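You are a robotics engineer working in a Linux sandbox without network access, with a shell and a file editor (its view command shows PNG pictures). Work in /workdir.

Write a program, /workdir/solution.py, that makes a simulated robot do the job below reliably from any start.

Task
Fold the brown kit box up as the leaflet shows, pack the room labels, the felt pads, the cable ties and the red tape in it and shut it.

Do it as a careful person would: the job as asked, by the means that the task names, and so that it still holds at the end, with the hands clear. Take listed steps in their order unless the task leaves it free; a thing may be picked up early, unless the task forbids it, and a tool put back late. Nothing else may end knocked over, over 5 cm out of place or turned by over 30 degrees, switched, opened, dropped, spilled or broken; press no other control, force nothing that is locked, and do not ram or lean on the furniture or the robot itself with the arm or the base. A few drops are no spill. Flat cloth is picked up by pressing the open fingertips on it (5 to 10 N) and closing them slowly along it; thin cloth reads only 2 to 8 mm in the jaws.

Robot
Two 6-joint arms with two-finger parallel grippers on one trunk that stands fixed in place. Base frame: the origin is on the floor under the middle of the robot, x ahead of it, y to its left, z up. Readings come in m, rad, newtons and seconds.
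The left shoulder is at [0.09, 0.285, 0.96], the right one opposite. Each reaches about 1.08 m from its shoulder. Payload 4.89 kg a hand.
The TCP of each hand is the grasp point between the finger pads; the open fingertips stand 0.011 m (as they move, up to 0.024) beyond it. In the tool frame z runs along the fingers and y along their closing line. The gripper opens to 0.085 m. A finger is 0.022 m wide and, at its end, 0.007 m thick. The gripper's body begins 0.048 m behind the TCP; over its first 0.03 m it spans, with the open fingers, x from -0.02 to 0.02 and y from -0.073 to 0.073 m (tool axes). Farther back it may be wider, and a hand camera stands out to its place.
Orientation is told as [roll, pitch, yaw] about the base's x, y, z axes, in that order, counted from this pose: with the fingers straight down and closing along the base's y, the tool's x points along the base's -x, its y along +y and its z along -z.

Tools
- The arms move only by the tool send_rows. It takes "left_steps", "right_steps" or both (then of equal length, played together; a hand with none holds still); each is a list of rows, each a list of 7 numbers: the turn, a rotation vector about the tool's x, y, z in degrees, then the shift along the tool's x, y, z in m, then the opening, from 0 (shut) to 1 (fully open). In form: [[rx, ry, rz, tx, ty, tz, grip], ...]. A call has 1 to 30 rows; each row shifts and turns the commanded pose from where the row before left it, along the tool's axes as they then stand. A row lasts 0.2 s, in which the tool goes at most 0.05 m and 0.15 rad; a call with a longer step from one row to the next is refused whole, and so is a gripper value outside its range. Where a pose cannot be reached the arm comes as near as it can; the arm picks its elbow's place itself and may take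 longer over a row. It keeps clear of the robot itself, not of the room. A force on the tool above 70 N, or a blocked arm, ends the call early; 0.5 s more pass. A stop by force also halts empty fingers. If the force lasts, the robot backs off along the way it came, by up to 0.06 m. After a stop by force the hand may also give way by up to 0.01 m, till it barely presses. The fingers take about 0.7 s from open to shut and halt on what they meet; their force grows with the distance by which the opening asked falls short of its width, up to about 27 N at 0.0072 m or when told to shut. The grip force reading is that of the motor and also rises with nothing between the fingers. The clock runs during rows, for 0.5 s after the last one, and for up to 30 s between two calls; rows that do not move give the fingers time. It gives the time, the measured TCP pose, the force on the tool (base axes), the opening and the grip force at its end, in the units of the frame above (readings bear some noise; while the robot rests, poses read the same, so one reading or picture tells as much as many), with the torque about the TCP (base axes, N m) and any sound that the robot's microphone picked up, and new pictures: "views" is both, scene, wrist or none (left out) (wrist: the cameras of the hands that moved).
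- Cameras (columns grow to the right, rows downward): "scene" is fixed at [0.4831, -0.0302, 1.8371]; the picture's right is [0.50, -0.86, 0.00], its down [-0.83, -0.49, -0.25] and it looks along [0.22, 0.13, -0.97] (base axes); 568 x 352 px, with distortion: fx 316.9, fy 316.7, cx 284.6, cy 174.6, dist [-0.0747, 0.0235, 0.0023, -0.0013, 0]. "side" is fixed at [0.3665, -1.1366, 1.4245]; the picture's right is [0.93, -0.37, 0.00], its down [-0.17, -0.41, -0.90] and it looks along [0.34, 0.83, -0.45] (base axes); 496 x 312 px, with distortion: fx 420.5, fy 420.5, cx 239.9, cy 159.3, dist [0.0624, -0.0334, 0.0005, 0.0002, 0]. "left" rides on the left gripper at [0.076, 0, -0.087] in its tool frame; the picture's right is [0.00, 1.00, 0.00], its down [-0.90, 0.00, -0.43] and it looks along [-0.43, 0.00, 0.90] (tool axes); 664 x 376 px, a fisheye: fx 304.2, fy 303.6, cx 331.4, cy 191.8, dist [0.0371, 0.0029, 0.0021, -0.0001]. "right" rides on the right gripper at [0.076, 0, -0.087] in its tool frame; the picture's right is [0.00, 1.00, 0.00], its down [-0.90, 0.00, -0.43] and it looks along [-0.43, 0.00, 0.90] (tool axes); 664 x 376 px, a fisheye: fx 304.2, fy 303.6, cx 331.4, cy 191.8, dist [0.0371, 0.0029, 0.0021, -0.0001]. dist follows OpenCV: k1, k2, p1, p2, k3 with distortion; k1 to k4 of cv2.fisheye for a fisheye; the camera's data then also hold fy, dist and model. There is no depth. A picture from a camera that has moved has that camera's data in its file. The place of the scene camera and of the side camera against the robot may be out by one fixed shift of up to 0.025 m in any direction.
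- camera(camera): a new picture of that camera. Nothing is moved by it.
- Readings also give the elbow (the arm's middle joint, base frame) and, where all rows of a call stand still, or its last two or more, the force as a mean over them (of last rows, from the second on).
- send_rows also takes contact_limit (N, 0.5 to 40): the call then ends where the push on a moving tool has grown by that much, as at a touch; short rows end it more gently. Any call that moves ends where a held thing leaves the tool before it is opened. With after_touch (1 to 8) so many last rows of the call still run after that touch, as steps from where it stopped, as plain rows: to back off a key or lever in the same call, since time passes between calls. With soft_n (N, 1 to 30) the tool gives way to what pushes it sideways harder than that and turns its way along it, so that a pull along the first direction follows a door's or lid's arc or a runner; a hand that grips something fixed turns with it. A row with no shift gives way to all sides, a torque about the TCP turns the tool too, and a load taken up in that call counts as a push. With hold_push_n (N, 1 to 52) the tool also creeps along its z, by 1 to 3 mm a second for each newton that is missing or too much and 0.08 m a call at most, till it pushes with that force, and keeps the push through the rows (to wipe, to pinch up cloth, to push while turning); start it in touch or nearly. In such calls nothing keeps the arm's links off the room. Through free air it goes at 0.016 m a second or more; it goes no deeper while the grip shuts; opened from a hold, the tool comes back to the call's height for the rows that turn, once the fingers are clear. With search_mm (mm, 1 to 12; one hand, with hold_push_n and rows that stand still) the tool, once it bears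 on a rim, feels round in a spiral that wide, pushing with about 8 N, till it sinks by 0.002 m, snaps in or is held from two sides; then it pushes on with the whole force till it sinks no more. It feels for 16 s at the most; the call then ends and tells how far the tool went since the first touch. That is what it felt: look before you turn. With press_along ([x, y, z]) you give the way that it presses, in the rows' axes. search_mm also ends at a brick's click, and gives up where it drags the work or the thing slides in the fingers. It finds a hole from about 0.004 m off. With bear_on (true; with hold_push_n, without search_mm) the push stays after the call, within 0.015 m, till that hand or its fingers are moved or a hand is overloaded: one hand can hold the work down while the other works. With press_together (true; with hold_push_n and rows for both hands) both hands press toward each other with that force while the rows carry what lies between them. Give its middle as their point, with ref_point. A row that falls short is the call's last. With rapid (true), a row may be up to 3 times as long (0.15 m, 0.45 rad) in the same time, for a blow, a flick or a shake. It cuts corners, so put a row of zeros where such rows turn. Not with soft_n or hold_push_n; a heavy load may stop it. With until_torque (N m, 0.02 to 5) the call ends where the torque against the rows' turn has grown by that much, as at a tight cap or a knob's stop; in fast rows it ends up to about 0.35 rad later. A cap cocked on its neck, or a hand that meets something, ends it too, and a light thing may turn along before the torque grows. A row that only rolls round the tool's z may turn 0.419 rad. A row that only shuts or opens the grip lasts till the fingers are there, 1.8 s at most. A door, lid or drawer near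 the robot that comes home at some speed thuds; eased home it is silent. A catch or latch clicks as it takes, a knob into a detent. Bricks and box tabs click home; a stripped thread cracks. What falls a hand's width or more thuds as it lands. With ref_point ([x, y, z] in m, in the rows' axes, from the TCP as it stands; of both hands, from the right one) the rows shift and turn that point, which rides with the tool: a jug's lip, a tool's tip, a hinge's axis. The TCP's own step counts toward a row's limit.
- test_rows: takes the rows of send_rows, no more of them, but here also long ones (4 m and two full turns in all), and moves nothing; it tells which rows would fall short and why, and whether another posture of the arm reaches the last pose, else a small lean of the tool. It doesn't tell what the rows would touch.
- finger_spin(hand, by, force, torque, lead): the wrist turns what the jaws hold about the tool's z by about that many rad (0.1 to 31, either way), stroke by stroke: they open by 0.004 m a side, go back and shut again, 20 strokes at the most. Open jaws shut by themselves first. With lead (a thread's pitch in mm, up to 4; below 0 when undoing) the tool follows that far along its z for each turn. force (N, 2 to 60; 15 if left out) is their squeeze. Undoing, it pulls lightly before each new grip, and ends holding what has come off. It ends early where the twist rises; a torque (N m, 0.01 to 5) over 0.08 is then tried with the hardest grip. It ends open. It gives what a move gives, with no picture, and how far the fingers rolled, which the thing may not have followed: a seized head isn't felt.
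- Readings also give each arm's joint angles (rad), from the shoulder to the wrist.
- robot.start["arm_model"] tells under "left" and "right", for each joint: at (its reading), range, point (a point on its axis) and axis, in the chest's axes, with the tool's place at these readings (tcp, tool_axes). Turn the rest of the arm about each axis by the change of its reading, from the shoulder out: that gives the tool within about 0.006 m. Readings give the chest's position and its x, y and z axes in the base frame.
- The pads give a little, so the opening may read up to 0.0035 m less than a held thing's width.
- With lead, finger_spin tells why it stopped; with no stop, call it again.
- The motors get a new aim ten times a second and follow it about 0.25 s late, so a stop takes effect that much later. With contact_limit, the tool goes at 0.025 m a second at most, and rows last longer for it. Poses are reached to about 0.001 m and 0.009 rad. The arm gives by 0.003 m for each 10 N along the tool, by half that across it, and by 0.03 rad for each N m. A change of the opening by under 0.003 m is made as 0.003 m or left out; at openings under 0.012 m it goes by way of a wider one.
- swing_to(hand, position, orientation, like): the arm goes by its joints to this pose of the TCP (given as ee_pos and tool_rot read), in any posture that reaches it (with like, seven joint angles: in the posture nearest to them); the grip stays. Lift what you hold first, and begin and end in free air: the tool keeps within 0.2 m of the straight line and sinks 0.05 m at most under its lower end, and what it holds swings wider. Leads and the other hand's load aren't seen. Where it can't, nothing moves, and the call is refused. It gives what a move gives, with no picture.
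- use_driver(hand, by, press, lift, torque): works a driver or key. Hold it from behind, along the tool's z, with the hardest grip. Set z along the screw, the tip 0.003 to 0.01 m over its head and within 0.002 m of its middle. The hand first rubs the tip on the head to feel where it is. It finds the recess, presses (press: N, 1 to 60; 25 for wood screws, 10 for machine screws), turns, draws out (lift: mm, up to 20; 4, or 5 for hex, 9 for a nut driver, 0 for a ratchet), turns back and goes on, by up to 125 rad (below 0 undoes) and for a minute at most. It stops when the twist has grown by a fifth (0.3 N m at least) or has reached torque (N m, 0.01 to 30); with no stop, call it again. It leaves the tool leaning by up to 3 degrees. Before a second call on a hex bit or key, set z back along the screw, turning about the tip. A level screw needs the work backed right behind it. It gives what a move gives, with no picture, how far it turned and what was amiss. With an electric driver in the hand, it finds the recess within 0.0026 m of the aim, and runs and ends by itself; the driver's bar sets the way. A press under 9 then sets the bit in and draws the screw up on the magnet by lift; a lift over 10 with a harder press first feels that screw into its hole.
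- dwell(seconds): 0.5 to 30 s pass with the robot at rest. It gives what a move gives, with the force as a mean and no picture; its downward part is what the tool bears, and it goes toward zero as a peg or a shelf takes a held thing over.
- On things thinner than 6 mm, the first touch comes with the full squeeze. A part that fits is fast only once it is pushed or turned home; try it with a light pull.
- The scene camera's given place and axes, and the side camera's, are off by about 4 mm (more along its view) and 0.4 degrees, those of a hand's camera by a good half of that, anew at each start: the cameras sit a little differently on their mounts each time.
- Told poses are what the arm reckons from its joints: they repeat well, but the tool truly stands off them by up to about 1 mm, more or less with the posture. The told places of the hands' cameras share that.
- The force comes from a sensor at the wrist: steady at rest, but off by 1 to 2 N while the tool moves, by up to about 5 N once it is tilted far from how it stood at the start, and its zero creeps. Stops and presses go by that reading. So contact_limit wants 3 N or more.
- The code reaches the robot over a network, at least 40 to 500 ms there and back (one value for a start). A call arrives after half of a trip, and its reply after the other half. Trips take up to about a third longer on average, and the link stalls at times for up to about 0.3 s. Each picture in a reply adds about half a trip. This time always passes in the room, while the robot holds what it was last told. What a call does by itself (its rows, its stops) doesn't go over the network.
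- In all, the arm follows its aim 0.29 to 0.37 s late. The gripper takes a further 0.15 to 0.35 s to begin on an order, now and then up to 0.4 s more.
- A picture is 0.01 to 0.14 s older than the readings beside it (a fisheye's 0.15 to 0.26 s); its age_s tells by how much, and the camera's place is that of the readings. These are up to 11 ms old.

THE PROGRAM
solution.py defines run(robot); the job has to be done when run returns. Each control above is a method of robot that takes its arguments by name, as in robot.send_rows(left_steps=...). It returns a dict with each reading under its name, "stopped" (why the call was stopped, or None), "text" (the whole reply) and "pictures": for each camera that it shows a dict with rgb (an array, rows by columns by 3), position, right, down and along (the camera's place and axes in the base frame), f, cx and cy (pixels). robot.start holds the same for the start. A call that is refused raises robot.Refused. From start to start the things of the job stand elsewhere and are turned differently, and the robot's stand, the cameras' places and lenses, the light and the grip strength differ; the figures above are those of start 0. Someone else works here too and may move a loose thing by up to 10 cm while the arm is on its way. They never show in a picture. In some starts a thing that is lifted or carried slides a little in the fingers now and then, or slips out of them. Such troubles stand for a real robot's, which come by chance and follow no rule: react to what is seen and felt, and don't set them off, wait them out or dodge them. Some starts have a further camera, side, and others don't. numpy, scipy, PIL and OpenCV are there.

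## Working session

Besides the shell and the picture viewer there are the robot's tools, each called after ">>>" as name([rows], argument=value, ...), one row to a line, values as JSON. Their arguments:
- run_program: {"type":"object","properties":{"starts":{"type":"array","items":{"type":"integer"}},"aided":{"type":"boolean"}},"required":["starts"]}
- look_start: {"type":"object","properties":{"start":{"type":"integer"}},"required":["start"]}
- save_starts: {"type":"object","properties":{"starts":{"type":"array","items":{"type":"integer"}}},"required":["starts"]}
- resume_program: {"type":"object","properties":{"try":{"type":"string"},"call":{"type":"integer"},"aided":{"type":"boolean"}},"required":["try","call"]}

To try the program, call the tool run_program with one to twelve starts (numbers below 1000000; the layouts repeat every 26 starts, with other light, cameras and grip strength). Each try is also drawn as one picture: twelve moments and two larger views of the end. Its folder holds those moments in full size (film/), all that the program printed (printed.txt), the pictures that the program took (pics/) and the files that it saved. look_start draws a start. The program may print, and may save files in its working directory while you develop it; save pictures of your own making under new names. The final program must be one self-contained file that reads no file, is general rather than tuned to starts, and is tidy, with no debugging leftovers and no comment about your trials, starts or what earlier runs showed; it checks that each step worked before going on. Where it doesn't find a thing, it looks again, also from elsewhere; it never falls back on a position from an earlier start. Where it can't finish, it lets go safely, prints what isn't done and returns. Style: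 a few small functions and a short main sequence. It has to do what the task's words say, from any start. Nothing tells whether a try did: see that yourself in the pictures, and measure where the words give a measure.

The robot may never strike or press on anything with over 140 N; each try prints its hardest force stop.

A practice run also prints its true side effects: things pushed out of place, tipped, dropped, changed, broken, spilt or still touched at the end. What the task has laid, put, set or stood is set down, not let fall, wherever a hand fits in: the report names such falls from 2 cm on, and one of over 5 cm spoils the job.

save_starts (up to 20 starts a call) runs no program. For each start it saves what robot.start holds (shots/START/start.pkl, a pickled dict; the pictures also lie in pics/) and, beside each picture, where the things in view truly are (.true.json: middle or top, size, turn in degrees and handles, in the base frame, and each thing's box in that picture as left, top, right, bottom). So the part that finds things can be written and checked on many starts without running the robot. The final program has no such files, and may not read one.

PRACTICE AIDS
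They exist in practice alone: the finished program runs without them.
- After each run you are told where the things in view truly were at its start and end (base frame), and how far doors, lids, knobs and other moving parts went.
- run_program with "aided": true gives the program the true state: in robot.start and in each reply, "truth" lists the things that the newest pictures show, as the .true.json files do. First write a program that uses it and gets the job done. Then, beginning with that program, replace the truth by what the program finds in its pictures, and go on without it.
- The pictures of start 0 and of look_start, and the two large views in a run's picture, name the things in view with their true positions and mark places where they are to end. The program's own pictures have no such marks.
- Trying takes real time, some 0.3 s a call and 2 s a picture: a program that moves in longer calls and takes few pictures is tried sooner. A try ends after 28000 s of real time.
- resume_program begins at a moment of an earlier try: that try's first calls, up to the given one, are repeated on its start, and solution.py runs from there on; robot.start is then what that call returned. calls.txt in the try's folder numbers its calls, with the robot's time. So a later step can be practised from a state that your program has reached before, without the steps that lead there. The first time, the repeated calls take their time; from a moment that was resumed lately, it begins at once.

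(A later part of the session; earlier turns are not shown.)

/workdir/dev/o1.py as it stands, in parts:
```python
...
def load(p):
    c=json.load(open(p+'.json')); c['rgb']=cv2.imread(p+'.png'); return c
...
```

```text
truly, parts that move: brown kit box right back ear turns from 90 (shut) to 0 (open) degrees: 0 at the start, -27.8 to 147.2 on the way, 89.5 at the end; brown kit box right lid wing turns from 90 (shut) to 0 (open) degrees: 0 at the start, 0 to 151.9 on the way, 89.9 at the end; brown kit box right side turns from 90 (shut) to 0 (open) degrees: 0 at the start, 0 to 146.3 on the way, 89.3 at the end; brown kit box back wall turns from 90 (shut) to 0 (open) degrees: -0 at the start, -0.3 to 90.5 on the way, 87.7 at the end; brown kit box lid turns from 90 (shut) to 0 (open) degrees: 0 at the start, -1 to 92.5 on the way, 92.5 at the end; brown kit box right front ear turns from 90 (shut) to 0 (open) degrees: -0 at the start, -27.9 to 147.4 on the way, 89.6 at the end; brown kit box lid flap turns from 90 (shut) to 0 (open) degrees: 0 at the start, -0.9 to 105.1 on the way, 86.1 at the end; brown kit box left lid wing turns from 90 (shut) to 0 (open) degrees: 0 at the start, 0 to 151.9 on the way, 89.9 at the end
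The box is folded, packed and shut.

start 319: the program ran to its end; ended at 873 s after 291 calls; force stops 0; side effects: none; picture: runs/065_start319/film.png
truly, at the start (base frame, m): brown kit box middle [0.796, -0.054, 0.741], turned -175.0 degrees; room labels middle [0.878, 0.352, 0.753], turned -88.0 degrees; brown kit box inside top [0.796, -0.055, 0.743], turned -175.0 degrees; felt pads middle [0.81, 0.299, 0.754], turned -96.0 degrees; cable ties middle [0.683, 0.341, 0.753], turned -89.0 degrees; red tape middle [0.751, 0.365, 0.753], turned -91.0 degrees; brown kit box right side middle [0.673, -0.065, 0.741], turned to 0.0 degrees (shut 90.0, open 0.0); brown kit box right front ear middle [0.662, 0.047, 0.741], turned to -0.0 degrees (shut 90.0, open 0.0); brown kit box right back ear middle [0.683, -0.177, 0.741], turned to 0.0 degrees (shut 90.0, open 0.0); brown kit box front wall middle [0.786, 0.06, 0.741], turned to -0.0 degrees (shut 90.0, open 0.0); brown kit box wall top middle [0.783, 0.091, 0.741], turned to -0.0 degrees (shut 90.0, open 0.0); brown kit box inner wall middle [0.78, 0.121, 0.741], turned to -0.0 degrees (shut 90.0, open 0.0); brown kit box back wall middle [0.807, -0.168, 0.741], turned to -0.0 degrees (shut 90.0, open 0.0); brown kit box right lid wing middle [0.704, -0.29, 0.741], turned to 0.0 degrees (shut 90.0, open 0.0); brown kit box lid middle [0.817, -0.276, 0.741], turned to 0.0 degrees (shut 90.0, open 0.0); brown kit box left side middle [0.92, -0.042, 0.741], turned to 0.0 degrees (shut 90.0, open 0.0)
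truly, at the end (base frame, m): brown kit box middle [0.705, -0.031, 0.741], turned 180.0 degrees; room labels middle [0.668, -0.061, 0.752], turned 0.0 degrees; brown kit box inside top [0.705, -0.033, 0.743], turned 180.0 degrees; felt pads middle [0.745, -0.06, 0.753], turned 0.0 degrees; cable ties middle [0.668, -0.003, 0.752], turned 0.0 degrees; red tape middle [0.74, 0.0, 0.752], turned 122.0 degrees; brown kit box right lid wing middle [0.614, -0.034, 0.775], turned to 90.4 degrees (shut 90.0, open 0.0); brown kit box right side middle [0.609, -0.031, 0.769], turned to 89.3 degrees (shut 90.0, open 0.0); brown kit box wall top middle [0.706, 0.052, 0.797], turned to 89.4 degrees (shut 90.0, open 0.0); brown kit box lid middle [0.705, -0.039, 0.796], turned to 92.5 degrees (shut 90.0, open 0.0); brown kit box right front ear middle [0.639, 0.052, 0.769], turned to 89.6 degrees (shut 90.0, open 0.0); brown kit box lid flap middle [0.706, 0.044, 0.773], turned to 86.1 degrees (shut 90.0, open 0.0); brown kit box inner wall middle [0.706, 0.049, 0.769], turned to 91.0 degrees (shut 90.0, open 0.0); brown kit box front wall middle [0.706, 0.055, 0.769], turned to 89.5 degrees (shut 90.0, open 0.0); brown kit box right back ear middle [0.637, -0.114, 0.769], turned to 89.5 degrees (shut 90.0, open 0.0); brown kit box back wall middle [0.705, -0.119, 0.769], turned to 87.7 degrees (shut 90.0, open 0.0)
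truly, parts that move: brown kit box right side turns from 90 (shut) to 0 (open) degrees: 0 at the start, 0 to 146.7 on the way, 89.3 at the end; brown kit box right front ear turns from 90 (shut) to 0 (open) degrees: -0 at the start, -27.9 to 147.7 on the way, 89.6 at the end; brown kit box right back ear turns from 90 (shut) to 0 (open) degrees: 0 at the start, -27.9 to 147.6 on the way, 89.5 at the end; brown kit box front wall turns from 90 (shut) to 0 (open) degrees: -0 at the start, -0.1 to 90.7 on the way, 89.5 at the end; brown kit box wall top turns from 90 (shut) to 0 (open) degrees: -0 at the start, -0 to 91.2 on the way, 89.4 at the end; brown kit box inner wall turns from 90 (shut) to 0 (open) degrees: -0 at the start, -0 to 124.5 on the way, 91 at the end; brown kit box back wall turns from 90 (shut) to 0 (open) degrees: -0 at the start, -0 to 90.4 on the way, 87.7 at the end; brown kit box right lid wing turns from 90 (shut) to 0 (open) degrees: 0 at the start, 0 to 152.4 on the way, 90.4 at the end
The box is folded, packed and shut.

start 320: the program ran to its end; ended at 877 s after 314 calls; force stops 0; side effects: none; picture: runs/065_start320/film.png
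truly, at the start (base frame, m): brown kit box middle [0.805, -0.023, 0.741], turned 165.0 degrees; room labels middle [0.895, 0.31, 0.753], turned -87.0 degrees; brown kit box inside top [0.804, -0.025, 0.743], turned 165.0 degrees; felt pads middle [0.828, 0.255, 0.754], turned -95.0 degrees; cable ties middle [0.7, 0.295, 0.753], turned -88.0 degrees; red tape middle [0.767, 0.32, 0.753], turned -90.0 degrees; brown kit box right lid wing middle [0.635, -0.212, 0.741], turned to 0.0 degrees (shut 90.0, open 0.0); brown kit box right back ear middle [0.655, -0.099, 0.741], turned to 0.0 degrees (shut 90.0, open 0.0); brown kit box lid middle [0.746, -0.239, 0.741], turned to 0.0 degrees (shut 90.0, open 0.0); brown kit box back wall middle [0.774, -0.133, 0.741], turned to -0.0 degrees (shut 90.0, open 0.0); brown kit box right side middle [0.685, 0.01, 0.741], turned to 0.0 degrees (shut 90.0, open 0.0); brown kit box lid flap middle [0.718, -0.339, 0.741], turned to 0.0 degrees (shut 90.0, open 0.0); brown kit box left lid wing middle [0.854, -0.272, 0.741], turned to 0.0 degrees (shut 90.0, open 0.0); brown kit box left back ear middle [0.894, -0.165, 0.741], turned to 0.0 degrees (shut 90.0, open 0.0)
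truly, at the end (base frame, m): brown kit box middle [0.711, -0.041, 0.741], turned 179.0 degrees; room labels middle [0.67, -0.071, 0.752], turned -1.0 degrees; brown kit box inside top [0.711, -0.043, 0.743], turned 179.0 degrees; felt pads middle [0.749, -0.07, 0.753], turned -1.0 degrees; cable ties middle [0.672, -0.013, 0.752], turned -1.0 degrees; red tape middle [0.746, -0.01, 0.752], turned 111.0 degrees; brown kit box right lid wing middle [0.619, -0.043, 0.775], turned to 91.0 degrees (shut 90.0, open 0.0); brown kit box right side middle [0.614, -0.039, 0.769], turned to 89.3 degrees (shut 90.0, open 0.0); brown kit box wall top middle [0.712, 0.042, 0.797], turned to 89.2 degrees (shut 90.0, open 0.0); brown kit box lid middle [0.71, -0.048, 0.796], turned to 92.5 degrees (shut 90.0, open 0.0); brown kit box right front ear middle [0.645, 0.044, 0.769], turned to 89.6 degrees (shut 90.0, open 0.0); brown kit box lid flap middle [0.712, 0.034, 0.773], turned to 86.1 degrees (shut 90.0, open 0.0); brown kit box inner wall middle [0.712, 0.039, 0.77], turned to 91.3 degrees (shut 90.0, open 0.0); brown kit box front wall middle [0.712, 0.045, 0.769], turned to 89.5 degrees (shut 90.0, open 0.0); brown kit box right back ear middle [0.641, -0.123, 0.769], turned to 89.5 degrees (shut 90.0, open 0.0); brown kit box back wall middle [0.709, -0.129, 0.769], turned to 87.7 degrees (shut 90.0, open 0.0)
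truly, parts that move: brown kit box right lid wing turns from 90 (shut) to 0 (open) degrees: 0 at the start, 0 to 153.4 on the way, 91 at the end; brown kit box right back ear turns from 90 (shut) to 0 (open) degrees: 0 at the start, -27.9 to 148.1 on the way, 89.5 at the end; brown kit box lid turns from 90 (shut) to 0 (open) degrees: 0 at the start, -1.1 to 92.5 on the way, 92.5 at the end; brown kit box back wall turns from 90 (shut) to 0 (open) degrees: -0 at the start, -0 to 90.5 on the way, 87.7 at the end; brown kit box right side turns from 90 (shut) to 0 (open) degrees: 0 at the start, 0 to 146.8 on the way, 89.3 at the end; brown kit box lid flap turns from 90 (shut) to 0 (open) degrees: 0 at the start, -1.5 to 106.2 on the way, 86.1 at the end; brown kit box left lid wing turns from 90 (shut) to 0 (open) degrees: 0 at the start, 0 to 154 on the way, 91.4 at the end; brown kit box left back ear turns from 90 (shut) to 0 (open) degrees: 0 at the start, -26.2 to 146.2 on the way, 89.5 at the end
The box is folded, packed and shut.

start 321: the program ran to its end; ended at 918 s after 298 calls; force stops 0; side effects: none; picture: runs/065_start321/film.png
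truly, at the start (base frame, m): brown kit box middle [0.829, -0.036, 0.741], turned 145.0 degrees; room labels middle [0.869, 0.396, 0.753], turned -90.0 degrees; brown kit box inside top [0.828, -0.037, 0.743], turned 145.0 degrees; felt pads middle [0.799, 0.345, 0.754], turned -98.0 degrees; cable ties middle [0.674, 0.392, 0.753], turned -91.0 degrees; red tape middle [0.742, 0.413, 0.753], turned -93.0 degrees; brown kit box right lid wing middle [0.606, -0.156, 0.741], turned to 0.0 degrees (shut 90.0, open 0.0); brown kit box right back ear middle [0.663, -0.057, 0.741], turned to 0.0 degrees (shut 90.0, open 0.0); goods tray middle [0.773, 0.377, 0.746], turned -93.0 degrees; brown kit box lid middle [0.701, -0.219, 0.741], turned to 0.0 degrees (shut 90.0, open 0.0); brown kit box lid flap middle [0.641, -0.304, 0.741], turned to 0.0 degrees (shut 90.0, open 0.0); brown kit box back wall middle [0.763, -0.129, 0.741], turned to -0.0 degrees (shut 90.0, open 0.0); brown kit box right side middle [0.727, 0.035, 0.741], turned to 0.0 degrees (shut 90.0, open 0.0); brown kit box left lid wing middle [0.791, -0.287, 0.741], turned to 0.0 degrees (shut 90.0, open 0.0); brown kit box left back ear middle [0.866, -0.199, 0.741], turned to 0.0 degrees (shut 90.0, open 0.0)
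truly, at the end (base frame, m): brown kit box middle [0.707, -0.045, 0.741], turned 179.0 degrees; room labels middle [0.668, -0.075, 0.752], turned -1.0 degrees; brown kit box inside top [0.707, -0.047, 0.743], turned 179.0 degrees; felt pads middle [0.748, -0.075, 0.753], turned 179.0 degrees; cable ties middle [0.669, -0.017, 0.752], turned -1.0 degrees; red tape middle [0.743, -0.013, 0.752], turned -133.0 degrees; brown kit box right lid wing middle [0.615, -0.047, 0.775], turned to 89.6 degrees (shut 90.0, open 0.0); brown kit box wall top middle [0.709, 0.039, 0.797], turned to 88.5 degrees (shut 90.0, open 0.0); brown kit box lid middle [0.707, -0.052, 0.796], turned to 92.4 degrees (shut 90.0, open 0.0); brown kit box right side middle [0.61, -0.043, 0.769], turned to 89.3 degrees (shut 90.0, open 0.0); brown kit box right front ear middle [0.641, 0.04, 0.769], turned to 89.6 degrees (shut 90.0, open 0.0); brown kit box lid flap middle [0.708, 0.031, 0.773], turned to 86.1 degrees (shut 90.0, open 0.0); brown kit box inner wall middle [0.709, 0.035, 0.77], turned to 92.0 degrees (shut 90.0, open 0.0); brown kit box front wall middle [0.709, 0.042, 0.769], turned to 89.5 degrees (shut 90.0, open 0.0); brown kit box right back ear middle [0.638, -0.127, 0.769], turned to 89.5 degrees (shut 90.0, open 0.0); brown kit box back wall middle [0.705, -0.133, 0.769], turned to 87.7 degrees (shut 90.0, open 0.0)
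truly, parts that move: brown kit box right lid wing turns from 90 (shut) to 0 (open) degrees: 0 at the start, 0 to 151 on the way, 89.6 at the end; brown kit box right back ear turns from 90 (shut) to 0 (open) degrees: 0 at the start, -24.4 to 147.4 on the way, 89.5 at the end; brown kit box lid turns from 90 (shut) to 0 (open) degrees: 0 at the start, -1 to 92.5 on the way, 92.4 at the end; brown kit box lid flap turns from 90 (shut) to 0 (open) degrees: 0 at the start, -0.7 to 104.3 on the way, 86.1 at the end; brown kit box back wall turns from 90 (shut) to 0 (open) degrees: -0 at the start, -0 to 90.5 on the way, 87.7 at the end; brown kit box right side turns from 90 (shut) to 0 (open) degrees: 0 at the start, 0 to 145.1 on the way, 89.3 at the end; brown kit box left lid wing turns from 90 (shut) to 0 (open) degrees: 0 at the start, 0 to 151.6 on the way, 89.8 at the end; brown kit box left back ear turns from 90 (shut) to 0 (open) degrees: 0 at the start, -25.3 to 145.7 on the way, 89.5 at the end
The box is folded, packed and shut.
```

```bash
cd /workdir; sed -n 228,285p runs/065_start317/calls.txt | awk '{printf "%s %s %s | ", $1,$2,$4}'; ls runs/065_start317/pics | grep png | tail -16 | tr '\n' ' '; python3 - <<'E'
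import cv2,numpy as np,glob
fs=sorted(glob.glob('runs/065_start317/pics/*_left.png'))[-13:-1]
ims=[]
for f in fs:
    im=cv2.imread(f); cv2.putText(im,f[-12:-4],(5,20),0,0.7,(0,0,255),2); ims.append(im)
cv2.imwrite('view/a.png', cv2.resize(np.vstack([np.hstack(ims[i:i+3]) for i in range(0,12,3)]),None,fx=0.7,fy=0.7))
E
grep -l "held thing left" runs/*/printed.txt | tr '\n' ' '
```

```text
228 680.6 camera | 229 683.1 send_rows | 230 686.5 send_rows | 231 689.0 send_rows | 232 693.6 send_rows | 233 696.5 send_rows | 234 699.1 send_rows | 235 701.3 send_rows | 236 701.4 camera | 237 705.8 send_rows | 238 705.9 camera | 239 708.6 send_rows | 240 712.0 send_rows | 241 714.4 send_rows | 242 718.4 send_rows | 243 721.0 send_rows | 244 723.5 send_rows | 245 725.7 send_rows | 246 725.8 camera | 247 730.2 send_rows | 248 730.3 camera | 249 732.8 send_rows | 250 736.2 send_rows | 251 738.6 send_rows | 252 742.4 send_rows | 253 744.2 send_rows | 254 746.2 send_rows | 255 749.9 send_rows | 256 750.0 camera | 257 754.0 send_rows | 258 754.1 camera | 259 757.8 send_rows | 260 757.9 camera | 261 760.4 send_rows | 262 763.8 send_rows | 263 766.4 send_rows | 264 769.1 send_rows | 265 771.8 send_rows | 266 774.5 send_rows | 267 776.7 send_rows | 268 776.8 camera | 269 781.3 send_rows | 270 781.4 camera | 271 783.9 send_rows | 272 787.3 send_rows | 273 790.1 send_rows | 274 794.5 send_rows | 275 797.1 send_rows | 276 799.7 send_rows | 277 801.9 send_rows | 278 802.0 camera | 279 805.1 send_rows | 280 805.2 camera | 281 811.5 send_rows | 282 814.9 send_rows | 283 818.8 send_rows | 284 820.5 send_rows | 285 824.3 send_rows | 256_right.png 259_right.png 272_left.png 275_left.png 283_left.png 285_left.png 294_left.png 296_left.png 304_left.png 306_left.png 309_left.png 317_left.png 319_left.png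 328_left.png 330_left.png 366_left.png runs/046_start113/printed.txt runs/065_start317/printed.txt 
```

View /workdir/view/a.png

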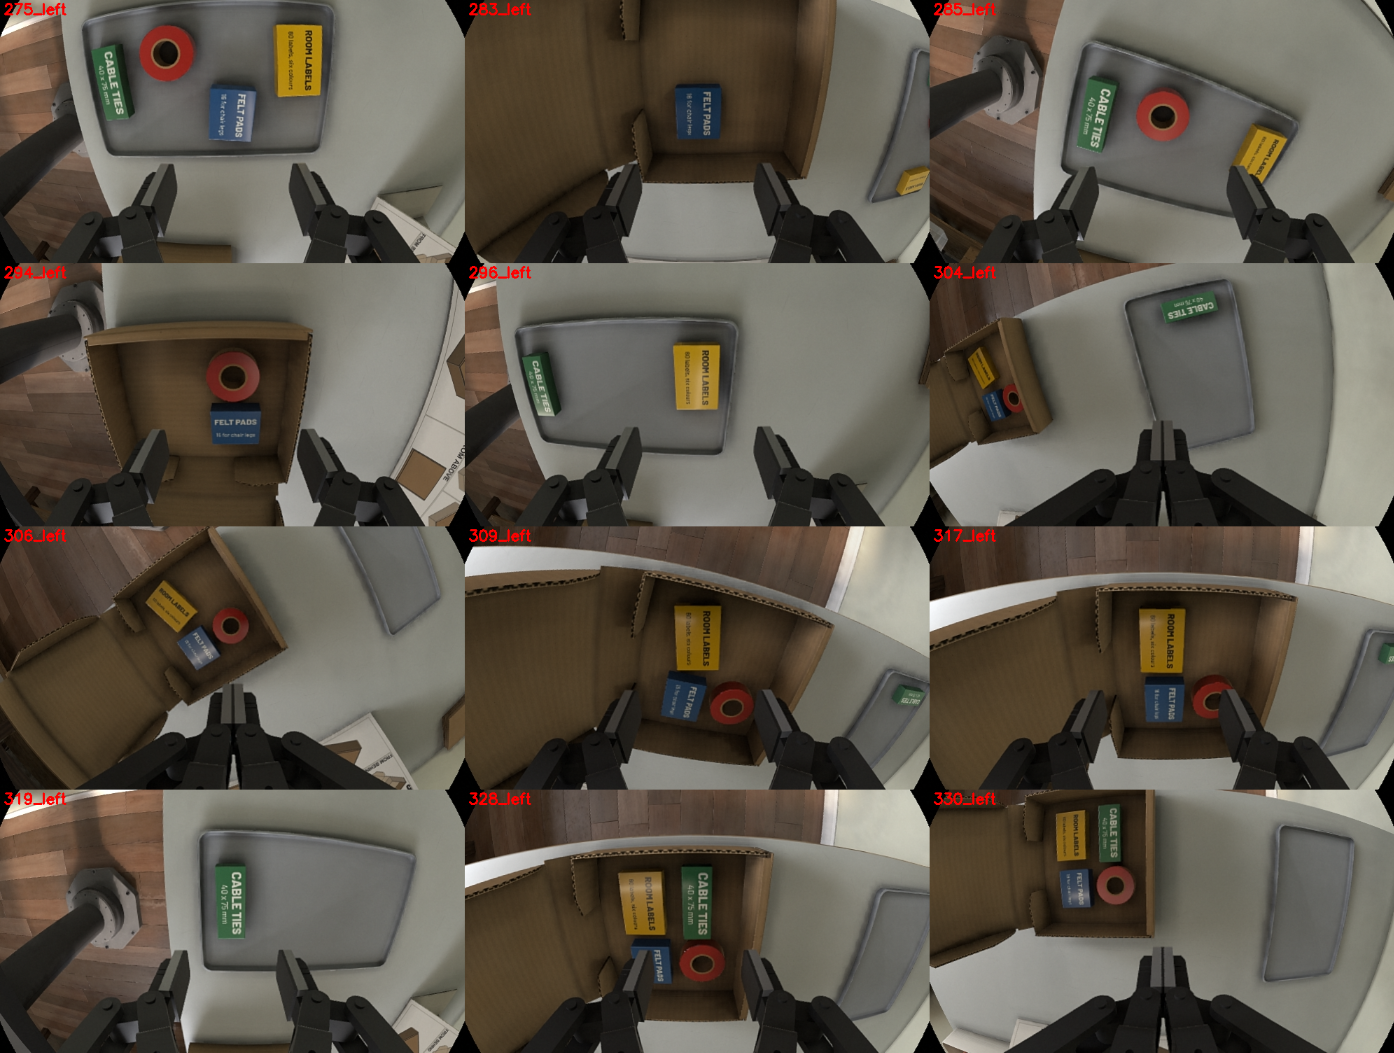

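```bash
cd /workdir; cat runs/046_start113/printed.txt; grep -B3 -A8 TROUBLE runs/046_start113/log.txt | tail -30; grep -h "TROUBLE" runs/0[45]*/log.txt | sed 's/c[0-9]* //; s/row [0-9]*/row/' | cut -c1-110 | sort | uniq -c | sort -rn | head -20; cat runs/0[3-6]*/log.txt | grep -c "pack "
```

```text
pack felt pads: stopped in row 18 (left hand): the held thing left the tool; the commanded pose is now the measured one
The box is folded, packed and shut.
c215 t644 pack felt pads
  v30 felt pads (55, 45, 20) fit 0.98 box [ -89.8 -389.4] [1.1 0.9] 0.22051584340999852 0
   !! c221 stopped in row 18 (left hand): the held thing left the tool;
  TROUBLE c221 Trouble('stopped in row 18 (left hand): the held thing left the tool; the commanded pose is now the measured one')
c223 t663 pack felt pads
  v32 felt pads (55, 45, 20) fit 0.86 box [-36.4  26.3] [-0.9  0.6] -0.511488539303457 0
c227 t670 pack red tape
  v33 red tape (54, 54, 19) fit 0.98 box [ -31.8 -457.3] [0.7 1.2] -7.1948527316938 0
  v34 red tape (54, 54, 19) fit 0.92 box [-34.7 -32.4] [-0.1  0.3] -7.50200757967437 0
c237 t696 pack room labels
  v35 room labels (70, 45, 18) fit 0.99 box [-159.1 -441.1] [0.9 0.9] -0.016197178325001005 0
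  v40 room labels (70, 45, 18) fit 0.62 box [37.9 27.7] [ 0.8 -0.1] 0.08864139587916497 0
     25   TROUBLE Trouble('the edge did not come up')
     14   TROUBLE Trouble("the left hand can't reach")
      6   TROUBLE Trouble('the room labels is not between the fingers')
      6   TROUBLE Trouble("the cable ties can't be seen")
      5   TROUBLE Trouble('stopped in row (right hand): the force on the tool passed its limit at 70 N (the readings a
      4   TROUBLE Trouble('the left front ear did not stay in')
      4   TROUBLE Trouble('the inner wall is not down')
      4   TROUBLE Trouble('stopped in row (left hand): the arm was blocked; the commanded pose is now the measured one
      4   TROUBLE Trouble('stopped in row (left hand): the arm was blocked (forearm on something outside); the command
      3   TROUBLE Trouble('the front wall is not between the fingers')
      3   TROUBLE Trouble("the right hand can't reach")
      2   TROUBLE Trouble('the cable ties is not between the fingers')
      1   TROUBLE Trouble('the tabs are not in their slots')
      1   TROUBLE Trouble('the right front ear did not stay in')
      1   TROUBLE Trouble('the felt pads is not between the fingers')
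      1   TROUBLE Trouble('stopped in row (left hand): the held thing left the tool; the commanded pose is now the mea
      1   TROUBLE Trouble('stopped in row (left hand): the force on the tool passed its limit at 75 N (the readings ar
      1   TROUBLE Trouble('stopped in row (left hand): the force on the tool passed its limit at 70 N (the readings ar
      1   TROUBLE Trouble("stopped in row (right hand): the arm was blocked (arm near the robot's body); the commanded
260
```

```bash
cd /workdir; ls view dev | head -80
```

```text
dev:
arms.py
cam.py
clean_048.py
clean_059.py
clean_065.py
e1.py
e10.py
e11.py
e12.py
e13.py
e14.py
e2.py
e3.py
e4.py
e5.py
e6.py
e7.py
e8.py
e9.py
gstat.py
gtest.py
hook.py
lg
lib0.py
lib1.py
lib2.py
lib3.py
ls.py
mk
mock.py
mont.py
mv
o1.py
o2.py
r1.py
replay.py
res.py
show.py
sm
src_048
src_055
src_056
src_057
sub.py
t1.py
t40.py
t41.py
t42.py
t43.py
t44.py
t45.py
t46.py
t47.py
t48.py
t49.py
x1.py

view:
a.png
m0.png
m1.png
m2.png
```

```bash
cd /workdir; python3 - <<'E'
import cv2,glob,json,numpy as np
# pick the hand-camera pictures that show most of the leaflet
best=[]
for f in glob.glob('runs/0[01]*/pics/*_right.png')+glob.glob('runs/0[01]*/pics/*_left.png'):
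    j=json.load(open(f[:-4]+'.json')); a=np.array(j['along']); p=np.array(j['position'])
    if a[0]>0.6: best.append((p[0],f))
print(sorted(best)[-5:])
if best: 
    im=cv2.imread(sorted(best)[-1][1]); cv2.imwrite('view/a.png',cv2.resize(im,None,fx=2,fy=2,interpolation=cv2.INTER_CUBIC))
E
```

```text
[(np.float64(0.8785), 'runs/004_start0/pics/009_right.png'), (np.float64(0.9079), 'runs/004_start0/pics/006_right.png'), (np.float64(0.9084), 'runs/004_start0/pics/007_right.png'), (np.float64(0.9184), 'runs/004_start0/pics/003_right.png'), (np.float64(0.9187), 'runs/004_start0/pics/005_right.png')]
```

View /workdir/view/a.png

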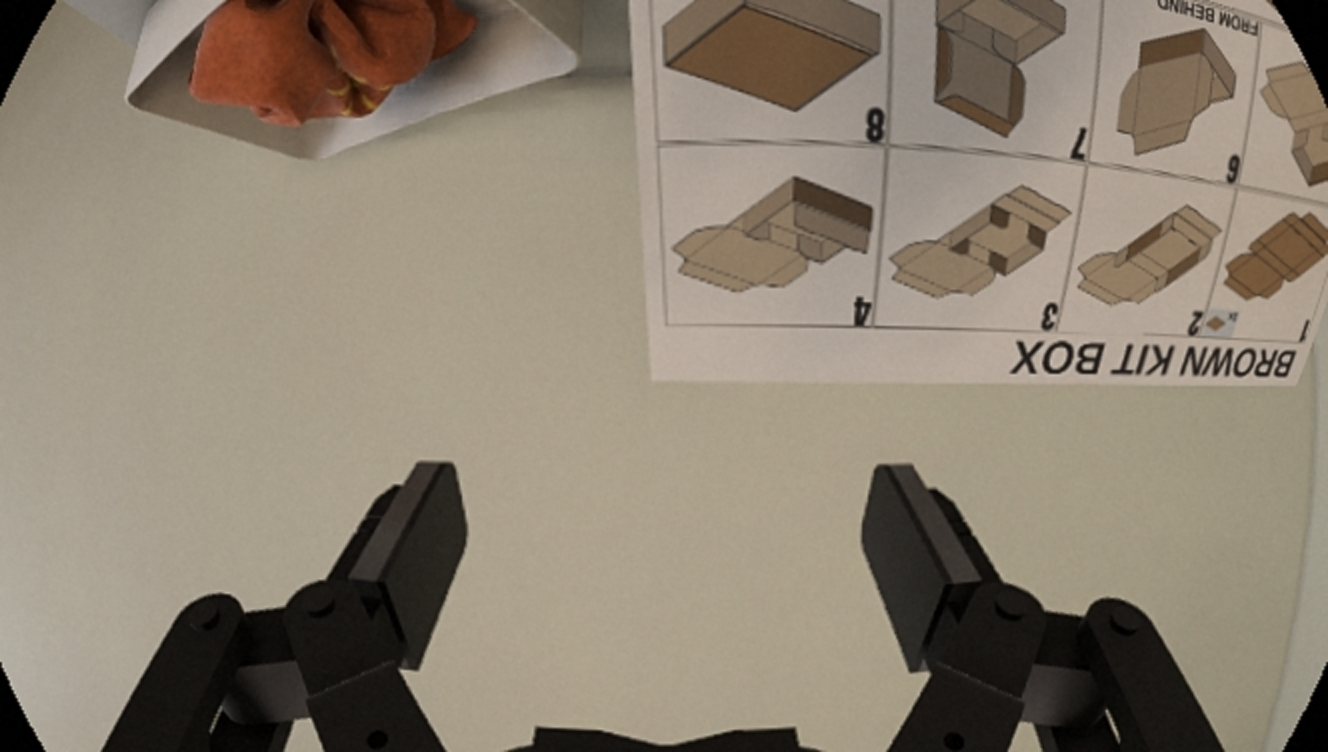

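>>> run_program(starts=[322,323,324,325,4010,4011,4020,4028,4033,77777,123456,999983])

```text
start 322: the program ran to its end; ended at 850 s after 293 calls; force stops 0; side effects: none; picture: runs/066_start322/film.png
truly, at the start (base frame, m): brown kit box middle [0.83, -0.028, 0.741], turned 156.0 degrees; room labels middle [0.879, 0.352, 0.753], turned -80.0 degrees; brown kit box inside top [0.829, -0.03, 0.743], turned 156.0 degrees; felt pads middle [0.82, 0.288, 0.754], turned -88.0 degrees; cable ties middle [0.688, 0.312, 0.753], turned -81.0 degrees; red tape middle [0.751, 0.345, 0.753], turned -83.0 degrees; brown kit box right lid wing middle [0.634, -0.19, 0.741], turned to 0.0 degrees (shut 90.0, open 0.0); brown kit box right back ear middle [0.671, -0.081, 0.741], turned to 0.0 degrees (shut 90.0, open 0.0); brown kit box lid middle [0.739, -0.232, 0.741], turned to 0.0 degrees (shut 90.0, open 0.0); brown kit box back wall middle [0.783, -0.133, 0.741], turned to -0.0 degrees (shut 90.0, open 0.0); brown kit box lid flap middle [0.697, -0.328, 0.741], turned to 0.0 degrees (shut 90.0, open 0.0); brown kit box right side middle [0.716, 0.022, 0.741], turned to 0.0 degrees (shut 90.0, open 0.0); brown kit box left lid wing middle [0.841, -0.282, 0.741], turned to 0.0 degrees (shut 90.0, open 0.0); goods tray middle [0.788, 0.315, 0.746], turned -83.0 degrees; brown kit box left back ear middle [0.897, -0.181, 0.741], turned to 0.0 degrees (shut 90.0, open 0.0); brown kit box right front ear middle [0.762, 0.125, 0.741], turned to -0.0 degrees (shut 90.0, open 0.0)
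truly, at the end (base frame, m): brown kit box middle [0.713, -0.04, 0.741], turned 179.0 degrees; room labels middle [0.67, -0.071, 0.764], turned -3.0 degrees; brown kit box inside top [0.713, -0.042, 0.743], turned 179.0 degrees; felt pads middle [0.722, -0.066, 0.753], turned -3.0 degrees; cable ties middle [0.674, -0.01, 0.752], turned -1.0 degrees; red tape middle [0.75, -0.009, 0.752], turned 133.0 degrees; brown kit box right lid wing middle [0.621, -0.042, 0.775], turned to 90.5 degrees (shut 90.0, open 0.0); brown kit box wall top middle [0.715, 0.044, 0.797], turned to 89.2 degrees (shut 90.0, open 0.0); brown kit box lid middle [0.713, -0.047, 0.796], turned to 92.4 degrees (shut 90.0, open 0.0); brown kit box right side middle [0.617, -0.038, 0.769], turned to 89.3 degrees (shut 90.0, open 0.0); brown kit box right front ear middle [0.648, 0.045, 0.769], turned to 89.6 degrees (shut 90.0, open 0.0); brown kit box lid flap middle [0.715, 0.036, 0.773], turned to 86.1 degrees (shut 90.0, open 0.0); brown kit box inner wall middle [0.715, 0.04, 0.77], turned to 91.2 degrees (shut 90.0, open 0.0); brown kit box front wall middle [0.715, 0.047, 0.769], turned to 89.5 degrees (shut 90.0, open 0.0); brown kit box right back ear middle [0.644, -0.122, 0.769], turned to 89.5 degrees (shut 90.0, open 0.0); brown kit box back wall middle [0.711, -0.128, 0.769], turned to 87.7 degrees (shut 90.0, open 0.0)
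truly, parts that move: brown kit box right lid wing turns from 90 (shut) to 0 (open) degrees: 0 at the start, 0 to 152.6 on the way, 90.5 at the end; brown kit box right back ear turns from 90 (shut) to 0 (open) degrees: 0 at the start, -27.9 to 146.7 on the way, 89.5 at the end; brown kit box lid turns from 90 (shut) to 0 (open) degrees: 0 at the start, -1.2 to 92.5 on the way, 92.4 at the end; brown kit box back wall turns from 90 (shut) to 0 (open) degrees: -0 at the start, -0.1 to 90.4 on the way, 87.7 at the end; brown kit box lid flap turns from 90 (shut) to 0 (open) degrees: 0 at the start, -1.8 to 105.8 on the way, 86.1 at the end; brown kit box right side turns from 90 (shut) to 0 (open) degrees: 0 at the start, 0 to 146.6 on the way, 89.3 at the end; brown kit box left lid wing turns from 90 (shut) to 0 (open) degrees: 0 at the start, 0 to 151.8 on the way, 90 at the end; brown kit box left back ear turns from 90 (shut) to 0 (open) degrees: 0 at the start, -25.2 to 146.6 on the way, 89.5 at the end
The box is folded, packed and shut.

start 323: the program ran to its end; ended at 940 s after 347 calls; force stops 0; side effects: none; picture: runs/066_start323/film.png
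truly, at the start (base frame, m): brown kit box middle [0.822, -0.13, 0.741], turned 170.0 degrees; room labels middle [0.859, 0.338, 0.753], turned -84.0 degrees; brown kit box inside top [0.822, -0.131, 0.743], turned 170.0 degrees; felt pads middle [0.795, 0.279, 0.754], turned -92.0 degrees; cable ties middle [0.665, 0.313, 0.753], turned -85.0 degrees; red tape middle [0.731, 0.341, 0.753], turned -87.0 degrees; brown kit box right side middle [0.7, -0.108, 0.741], turned to 0.0 degrees (shut 90.0, open 0.0); brown kit box right back ear middle [0.68, -0.219, 0.741], turned to 0.0 degrees (shut 90.0, open 0.0); brown kit box right front ear middle [0.719, 0.003, 0.741], turned to -0.0 degrees (shut 90.0, open 0.0); brown kit box right lid wing middle [0.671, -0.334, 0.741], turned to 0.0 degrees (shut 90.0, open 0.0); brown kit box back wall middle [0.802, -0.242, 0.741], turned to -0.0 degrees (shut 90.0, open 0.0); brown kit box front wall middle [0.842, -0.017, 0.741], turned to -0.0 degrees (shut 90.0, open 0.0)
truly, at the end (base frame, m): brown kit box middle [0.709, -0.037, 0.741], turned -180.0 degrees; room labels middle [0.671, -0.067, 0.752], turned 1.0 degrees; brown kit box inside top [0.709, -0.039, 0.743], turned -180.0 degrees; felt pads middle [0.748, -0.064, 0.753], turned 1.0 degrees; cable ties middle [0.671, -0.008, 0.752], turned 1.0 degrees; red tape middle [0.743, -0.003, 0.752], turned -133.0 degrees; brown kit box right lid wing middle [0.617, -0.042, 0.775], turned to 90.4 degrees (shut 90.0, open 0.0); brown kit box wall top middle [0.709, 0.046, 0.797], turned to 89.1 degrees (shut 90.0, open 0.0); brown kit box right side middle [0.612, -0.038, 0.769], turned to 89.3 degrees (shut 90.0, open 0.0); brown kit box lid middle [0.709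, -0.044, 0.796], turned to 92.4 degrees (shut 90.0, open 0.0); brown kit box right front ear middle [0.641, 0.046, 0.769], turned to 89.6 degrees (shut 90.0, open 0.0); brown kit box lid flap middle [0.709, 0.039, 0.773], turned to 86.1 degrees (shut 90.0, open 0.0); brown kit box inner wall middle [0.709, 0.043, 0.77], turned to 91.4 degrees (shut 90.0, open 0.0); brown kit box front wall middle [0.709, 0.05, 0.769], turned to 89.5 degrees (shut 90.0, open 0.0); brown kit box right back ear middle [0.643, -0.121, 0.769], turned to 89.5 degrees (shut 90.0, open 0.0); brown kit box back wall middle [0.71, -0.125, 0.769], turned to 87.7 degrees (shut 90.0, open 0.0)
truly, parts that move: brown kit box right side turns from 90 (shut) to 0 (open) degrees: 0 at the start, 0 to 146.2 on the way, 89.3 at the end; brown kit box right back ear turns from 90 (shut) to 0 (open) degrees: 0 at the start, -27.6 to 147 on the way, 89.5 at the end; brown kit box right front ear turns from 90 (shut) to 0 (open) degrees: -0 at the start, -27.6 to 147 on the way, 89.6 at the end; brown kit box right lid wing turns from 90 (shut) to 0 (open) degrees: 0 at the start, 0 to 152.4 on the way, 90.4 at the end; brown kit box back wall turns from 90 (shut) to 0 (open) degrees: -0 at the start, -0.2 to 90.5 on the way, 87.7 at the end; brown kit box front wall turns from 90 (shut) to 0 (open) degrees: -0 at the start, -0.1 to 90.6 on the way, 89.5 at the end; brown kit box lid flap turns from 90 (shut) to 0 (open) degrees: 0 at the start, -1.5 to 105.8 on the way, 86.1 at the end; brown kit box lid turns from 90 (shut) to 0 (open) degrees: 0 at the start, -0.9 to 92.5 on the way, 92.4 at the end
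roll front wall: the tabs are not in their slots
The box is folded, packed and shut.

start 324: the program ran to its end; ended at 950 s after 300 calls; force stops 0; side effects: none; picture: runs/066_start324/film.png
truly, at the start (base frame, m): brown kit box middle [0.803, 0.038, 0.741], turned 179.0 degrees; room labels middle [0.792, 0.48, 0.753], turned 1.0 degrees; brown kit box inside top [0.803, 0.036, 0.743], turned 179.0 degrees; felt pads middle [0.844, 0.411, 0.754], turned -7.0 degrees; cable ties middle [0.799, 0.285, 0.753], turned 0.0 degrees; red tape middle [0.776, 0.353, 0.753], turned -2.0 degrees; brown kit box right back ear middle [0.676, -0.072, 0.741], turned to 0.0 degrees (shut 90.0, open 0.0); brown kit box right side middle [0.679, 0.04, 0.741], turned to 0.0 degrees (shut 90.0, open 0.0); brown kit box right lid wing middle [0.684, -0.187, 0.741], turned to 0.0 degrees (shut 90.0, open 0.0); brown kit box right front ear middle [0.682, 0.153, 0.741], turned to -0.0 degrees (shut 90.0, open 0.0); brown kit box back wall middle [0.8, -0.077, 0.741], turned to -0.0 degrees (shut 90.0, open 0.0); brown kit box lid middle [0.798, -0.186, 0.741], turned to 0.0 degrees (shut 90.0, open 0.0); brown kit box front wall middle [0.806, 0.152, 0.741], turned to -0.0 degrees (shut 90.0, open 0.0)
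truly, at the end (base frame, m): brown kit box middle [0.733, -0.031, 0.741], turned 180.0 degrees; room labels middle [0.695, -0.062, 0.752], turned 0.0 degrees; brown kit box inside top [0.733, -0.033, 0.743], turned 180.0 degrees; felt pads middle [0.771, -0.059, 0.753], turned 0.0 degrees; cable ties middle [0.695, -0.003, 0.752], turned 0.0 degrees; red tape middle [0.768, 0.002, 0.752], turned -29.0 degrees; brown kit box right lid wing middle [0.641, -0.035, 0.775], turned to 91.0 degrees (shut 90.0, open 0.0); brown kit box wall top middle [0.733, 0.052, 0.797], turned to 88.7 degrees (shut 90.0, open 0.0); brown kit box right side middle [0.636, -0.031, 0.769], turned to 89.3 degrees (shut 90.0, open 0.0); brown kit box lid middle [0.733, -0.038, 0.796], turned to 92.4 degrees (shut 90.0, open 0.0); brown kit box right front ear middle [0.665, 0.052, 0.769], turned to 89.6 degrees (shut 90.0, open 0.0); brown kit box lid flap middle [0.733, 0.044, 0.773], turned to 86.1 degrees (shut 90.0, open 0.0); brown kit box inner wall middle [0.733, 0.049, 0.77], turned to 91.7 degrees (shut 90.0, open 0.0); brown kit box front wall middle [0.733, 0.055, 0.769], turned to 89.5 degrees (shut 90.0, open 0.0); brown kit box right back ear middle [0.665, -0.115, 0.769], turned to 89.5 degrees (shut 90.0, open 0.0); brown kit box back wall middle [0.732, -0.119, 0.769], turned to 87.7 degrees (shut 90.0, open 0.0)
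truly, parts that move: brown kit box right back ear turns from 90 (shut) to 0 (open) degrees: 0 at the start, -27.9 to 147.1 on the way, 89.5 at the end; brown kit box right side turns from 90 (shut) to 0 (open) degrees: 0 at the start, 0 to 146.8 on the way, 89.3 at the end; brown kit box right lid wing turns from 90 (shut) to 0 (open) degrees: 0 at the start, 0 to 153.5 on the way, 91 at the end; brown kit box right front ear turns from 90 (shut) to 0 (open) degrees: -0 at the start, -27.9 to 148.5 on the way, 89.6 at the end; brown kit box back wall turns from 90 (shut) to 0 (open) degrees: -0 at the start, -0 to 90.5 on the way, 87.7 at the end; brown kit box lid turns from 90 (shut) to 0 (open) degrees: 0 at the start, -1 to 92.5 on the way, 92.4 at the end; brown kit box front wall turns from 90 (shut) to 0 (open) degrees: -0 at the start, -0.1 to 90.7 on the way, 89.5 at the end; brown kit box inner wall turns from 90 (shut) to 0 (open) degrees: -0 at the start, -0 to 123.2 on the way, 91.7 at the end
The box is folded, packed and shut.

start 325: the program ran to its end; ended at 958 s after 292 calls; force stops 0; side effects: none; picture: runs/066_start325/film.png
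truly, at the start (base frame, m): brown kit box middle [0.791, 0.053, 0.741], turned 160.0 degrees; room labels middle [0.933, 0.397, 0.753], turned -84.0 degrees; brown kit box inside top [0.791, 0.052, 0.743], turned 160.0 degrees; felt pads middle [0.869, 0.338, 0.754], turned -92.0 degrees; cable ties middle [0.739, 0.371, 0.753], turned -85.0 degrees; red tape middle [0.804, 0.399, 0.753], turned -87.0 degrees; brown kit box right back ear middle [0.636, -0.01, 0.741], turned to 0.0 degrees (shut 90.0, open 0.0); brown kit box right lid wing middle [0.607, -0.121, 0.741], turned to 0.0 degrees (shut 90.0, open 0.0); brown kit box right side middle [0.675, 0.096, 0.741], turned to -0.0 degrees (shut 90.0, open 0.0); brown kit box back wall middle [0.752, -0.054, 0.741], turned to -0.0 degrees (shut 90.0, open 0.0); goods tray middle [0.839, 0.366, 0.746], turned -87.0 degrees; brown kit box lid middle [0.715, -0.157, 0.741], turned to -0.0 degrees (shut 90.0, open 0.0); brown kit box right front ear middle [0.713, 0.201, 0.741], turned to -0.0 degrees (shut 90.0, open 0.0); brown kit box lid flap middle [0.68, -0.255, 0.741], turned to 0.0 degrees (shut 90.0, open 0.0)
truly, at the end (base frame, m): brown kit box middle [0.734, -0.039, 0.741], turned 179.0 degrees; room labels middle [0.695, -0.067, 0.752], turned -1.0 degrees; brown kit box inside top [0.734, -0.041, 0.743], turned 179.0 degrees; felt pads middle [0.772, -0.065, 0.753], turned -1.0 degrees; cable ties middle [0.696, -0.009, 0.752], turned -1.0 degrees; red tape middle [0.768, -0.006, 0.752], turned 107.0 degrees; brown kit box right lid wing middle [0.642, -0.042, 0.775], turned to 90.3 degrees (shut 90.0, open 0.0); brown kit box wall top middle [0.735, 0.044, 0.797], turned to 90.3 degrees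 (shut 90.0, open 0.0); brown kit box right side middle [0.637, -0.038, 0.769], turned to 89.3 degrees (shut 90.0, open 0.0); brown kit box lid middle [0.733, -0.046, 0.796], turned to 92.5 degrees (shut 90.0, open 0.0); brown kit box right front ear middle [0.667, 0.045, 0.769], turned to 89.6 degrees (shut 90.0, open 0.0); brown kit box lid flap middle [0.734, 0.036, 0.773], turned to 86.0 degrees (shut 90.0, open 0.0); brown kit box inner wall middle [0.734, 0.041, 0.769], turned to 90.2 degrees (shut 90.0, open 0.0); brown kit box front wall middle [0.735, 0.048, 0.769], turned to 89.5 degrees (shut 90.0, open 0.0); brown kit box right back ear middle [0.665, -0.122, 0.769], turned to 89.5 degrees (shut 90.0, open 0.0); brown kit box back wall middle [0.732, -0.127, 0.769], turned to 87.7 degrees (shut 90.0, open 0.0)
truly, parts that move: brown kit box right back ear turns from 90 (shut) to 0 (open) degrees: 0 at the start, -27.9 to 147.7 on the way, 89.5 at the end; brown kit box right lid wing turns from 90 (shut) to 0 (open) degrees: 0 at the start, 0 to 152.1 on the way, 90.3 at the end; brown kit box right side turns from 90 (shut) to 0 (open) degrees: -0 at the start, -0 to 146.8 on the way, 89.3 at the end; brown kit box back wall turns from 90 (shut) to 0 (open) degrees: -0 at the start, -0 to 90.5 on the way, 87.7 at the end; brown kit box lid turns from 90 (shut) to 0 (open) degrees: -0 at the start, -1.4 to 92.6 on the way, 92.5 at the end; brown kit box right front ear turns from 90 (shut) to 0 (open) degrees: -0 at the start, -27.9 to 148.1 on the way, 89.6 at the end; brown kit box lid flap turns from 90 (shut) to 0 (open) degrees: 0 at the start, -1.4 to 109.6 on the way, 86 at the end; brown kit box inner wall turns from 90 (shut) to 0 (open) degrees: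 -0 at the start, -0 to 124.9 on the way, 90.2 at the end
The box is folded, packed and shut.

start 4010: the program ran to its end; ended at 861 s after 291 calls; force stops 0; side effects: none; picture: runs/066_start4010/film.png
truly, at the start (base frame, m): brown kit box middle [0.823, -0.036, 0.741], turned 156.0 degrees; room labels middle [0.702, 0.484, 0.753], turned 11.0 degrees; brown kit box inside top [0.823, -0.037, 0.743], turned 156.0 degrees; felt pads middle [0.765, 0.425, 0.754], turned 3.0 degrees; cable ties middle [0.743, 0.293, 0.753], turned 10.0 degrees; red tape middle [0.709, 0.356, 0.753], turned 8.0 degrees; brown kit box right back ear middle [0.664, -0.089, 0.741], turned to 0.0 degrees (shut 90.0, open 0.0); goods tray middle [0.739, 0.393, 0.746], turned 8.0 degrees; brown kit box right lid wing middle [0.628, -0.198, 0.741], turned to 0.0 degrees (shut 90.0, open 0.0); brown kit box right side middle [0.71, 0.014, 0.741], turned to 0.0 degrees (shut 90.0, open 0.0); brown kit box back wall middle [0.777, -0.141, 0.741], turned to -0.0 degrees (shut 90.0, open 0.0); brown kit box lid middle [0.733, -0.24, 0.741], turned to 0.0 degrees (shut 90.0, open 0.0); brown kit box lid flap middle [0.691, -0.336, 0.741], turned to 0.0 degrees (shut 90.0, open 0.0); brown kit box right front ear middle [0.755, 0.117, 0.741], turned to -0.0 degrees (shut 90.0, open 0.0)
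truly, at the end (base frame, m): brown kit box middle [0.705, -0.04, 0.741], turned 179.0 degrees; room labels middle [0.667, -0.069, 0.752], turned -1.0 degrees; brown kit box inside top [0.705, -0.042, 0.743], turned 179.0 degrees; felt pads middle [0.745, -0.067, 0.753], turned -1.0 degrees; cable ties middle [0.668, -0.011, 0.752], turned -1.0 degrees; red tape middle [0.741, -0.008, 0.752], turned -143.0 degrees; brown kit box right lid wing middle [0.613, -0.042, 0.775], turned to 90.0 degrees (shut 90.0, open 0.0); brown kit box wall top middle [0.707, 0.043, 0.797], turned to 88.4 degrees (shut 90.0, open 0.0); brown kit box lid middle [0.705, -0.047, 0.796], turned to 92.4 degrees (shut 90.0, open 0.0); brown kit box right side middle [0.609, -0.038, 0.769], turned to 89.3 degrees (shut 90.0, open 0.0); brown kit box right front ear middle [0.64, 0.045, 0.769], turned to 89.6 degrees (shut 90.0, open 0.0); brown kit box lid flap middle [0.707, 0.035, 0.773], turned to 86.2 degrees (shut 90.0, open 0.0); brown kit box inner wall middle [0.707, 0.04, 0.77], turned to 92.0 degrees (shut 90.0, open 0.0); brown kit box front wall middle [0.707, 0.047, 0.769], turned to 89.5 degrees (shut 90.0, open 0.0); brown kit box right back ear middle [0.636, -0.122, 0.769], turned to 89.5 degrees (shut 90.0, open 0.0); brown kit box back wall middle [0.703, -0.128, 0.769], turned to 87.7 degrees (shut 90.0, open 0.0)
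truly, parts that move: brown kit box right back ear turns from 90 (shut) to 0 (open) degrees: 0 at the start, -27.9 to 147.7 on the way, 89.5 at the end; brown kit box right lid wing turns from 90 (shut) to 0 (open) degrees: 0 at the start, 0 to 151.8 on the way, 90 at the end; brown kit box right side turns from 90 (shut) to 0 (open) degrees: 0 at the start, 0 to 146.6 on the way, 89.3 at the end; brown kit box back wall turns from 90 (shut) to 0 (open) degrees: -0 at the start, -0 to 90.5 on the way, 87.7 at the end; brown kit box lid turns from 90 (shut) to 0 (open) degrees: 0 at the start, -1 to 92.5 on the way, 92.4 at the end; brown kit box lid flap turns from 90 (shut) to 0 (open) degrees: 0 at the start, -1 to 106.1 on the way, 86.2 at the end; brown kit box right front ear turns from 90 (shut) to 0 (open) degrees: -0 at the start, -27.9 to 147.3 on the way, 89.6 at the end; brown kit box left lid wing turns from 90 (shut) to 0 (open) degrees: 0 at the start, 0 to 152.1 on the way, 90.1 at the end
The box is folded, packed and shut.

start 4011: the program ran to its end; ended at 825 s after 299 calls; force stops 0; side effects: none; picture: runs/066_start4011/film.png
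truly, at the start (base frame, m): brown kit box middle [0.796, -0.054, 0.741], turned -175.0 degrees; room labels middle [0.878, 0.352, 0.753], turned -88.0 degrees; brown kit box inside top [0.796, -0.056, 0.743], turned -175.0 degrees; felt pads middle [0.81, 0.298, 0.754], turned -96.0 degrees; cable ties middle [0.683, 0.341, 0.753], turned -89.0 degrees; red tape middle [0.751, 0.364, 0.753], turned -91.0 degrees; goods tray middle [0.783, 0.329, 0.746], turned -91.0 degrees; brown kit box right side middle [0.673, -0.066, 0.741], turned to 0.0 degrees (shut 90.0, open 0.0); brown kit box right front ear middle [0.662, 0.047, 0.741], turned to -0.0 degrees (shut 90.0, open 0.0); brown kit box right back ear middle [0.683, -0.178, 0.741], turned to 0.0 degrees (shut 90.0, open 0.0); brown kit box front wall middle [0.786, 0.06, 0.741], turned to -0.0 degrees (shut 90.0, open 0.0); brown kit box inner wall middle [0.78, 0.121, 0.741], turned to -0.0 degrees (shut 90.0, open 0.0); brown kit box wall top middle [0.783, 0.09, 0.741], turned to -0.0 degrees (shut 90.0, open 0.0); brown kit box back wall middle [0.807, -0.168, 0.741], turned to -0.0 degrees (shut 90.0, open 0.0); brown kit box right lid wing middle [0.704, -0.29, 0.741], turned to 0.0 degrees (shut 90.0, open 0.0)
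truly, at the end (base frame, m): brown kit box middle [0.712, -0.039, 0.741], turned 180.0 degrees; room labels middle [0.673, -0.068, 0.752], turned 0.0 degrees; brown kit box inside top [0.712, -0.041, 0.743], turned 180.0 degrees; felt pads middle [0.752, -0.065, 0.753], turned 0.0 degrees; cable ties middle [0.672, -0.01, 0.752], turned 0.0 degrees; red tape middle [0.748, -0.004, 0.752], turned 144.0 degrees; brown kit box right lid wing middle [0.62, -0.043, 0.775], turned to 90.8 degrees (shut 90.0, open 0.0); brown kit box wall top middle [0.712, 0.044, 0.797], turned to 90.1 degrees (shut 90.0, open 0.0); brown kit box lid middle [0.712, -0.046, 0.796], turned to 92.5 degrees (shut 90.0, open 0.0); brown kit box right side middle [0.615, -0.039, 0.769], turned to 89.3 degrees (shut 90.0, open 0.0); brown kit box right front ear middle [0.645, 0.044, 0.769], turned to 89.6 degrees (shut 90.0, open 0.0); brown kit box lid flap middle [0.712, 0.036, 0.773], turned to 86.1 degrees (shut 90.0, open 0.0); brown kit box inner wall middle [0.712, 0.041, 0.769], turned to 90.4 degrees (shut 90.0, open 0.0); brown kit box front wall middle [0.712, 0.048, 0.769], turned to 89.5 degrees (shut 90.0, open 0.0); brown kit box right back ear middle [0.644, -0.122, 0.769], turned to 89.5 degrees (shut 90.0, open 0.0); brown kit box back wall middle [0.711, -0.127, 0.769], turned to 87.7 degrees (shut 90.0, open 0.0)
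truly, parts that move: brown kit box right side turns from 90 (shut) to 0 (open) degrees: 0 at the start, 0 to 146.7 on the way, 89.3 at the end; brown kit box right front ear turns from 90 (shut) to 0 (open) degrees: -0 at the start, -27.9 to 146.4 on the way, 89.6 at the end; brown kit box right back ear turns from 90 (shut) to 0 (open) degrees: 0 at the start, -27.9 to 146.1 on the way, 89.5 at the end; brown kit box front wall turns from 90 (shut) to 0 (open) degrees: -0 at the start, -0.1 to 90.8 on the way, 89.5 at the end; brown kit box inner wall turns from 90 (shut) to 0 (open) degrees: -0 at the start, -0 to 123.6 on the way, 90.4 at the end; brown kit box wall top turns from 90 (shut) to 0 (open) degrees: -0 at the start, -0.9 to 91.6 on the way, 90.1 at the end; brown kit box back wall turns from 90 (shut) to 0 (open) degrees: -0 at the start, -0.3 to 90.4 on the way, 87.7 at the end; brown kit box right lid wing turns from 90 (shut) to 0 (open) degrees: 0 at the start, 0 to 153.1 on the way, 90.8 at the end
The box is folded, packed and shut.

start 4020: the program ran to its end; ended at 816 s after 291 calls; force stops 0; side effects: none; picture: runs/066_start4020/film.png
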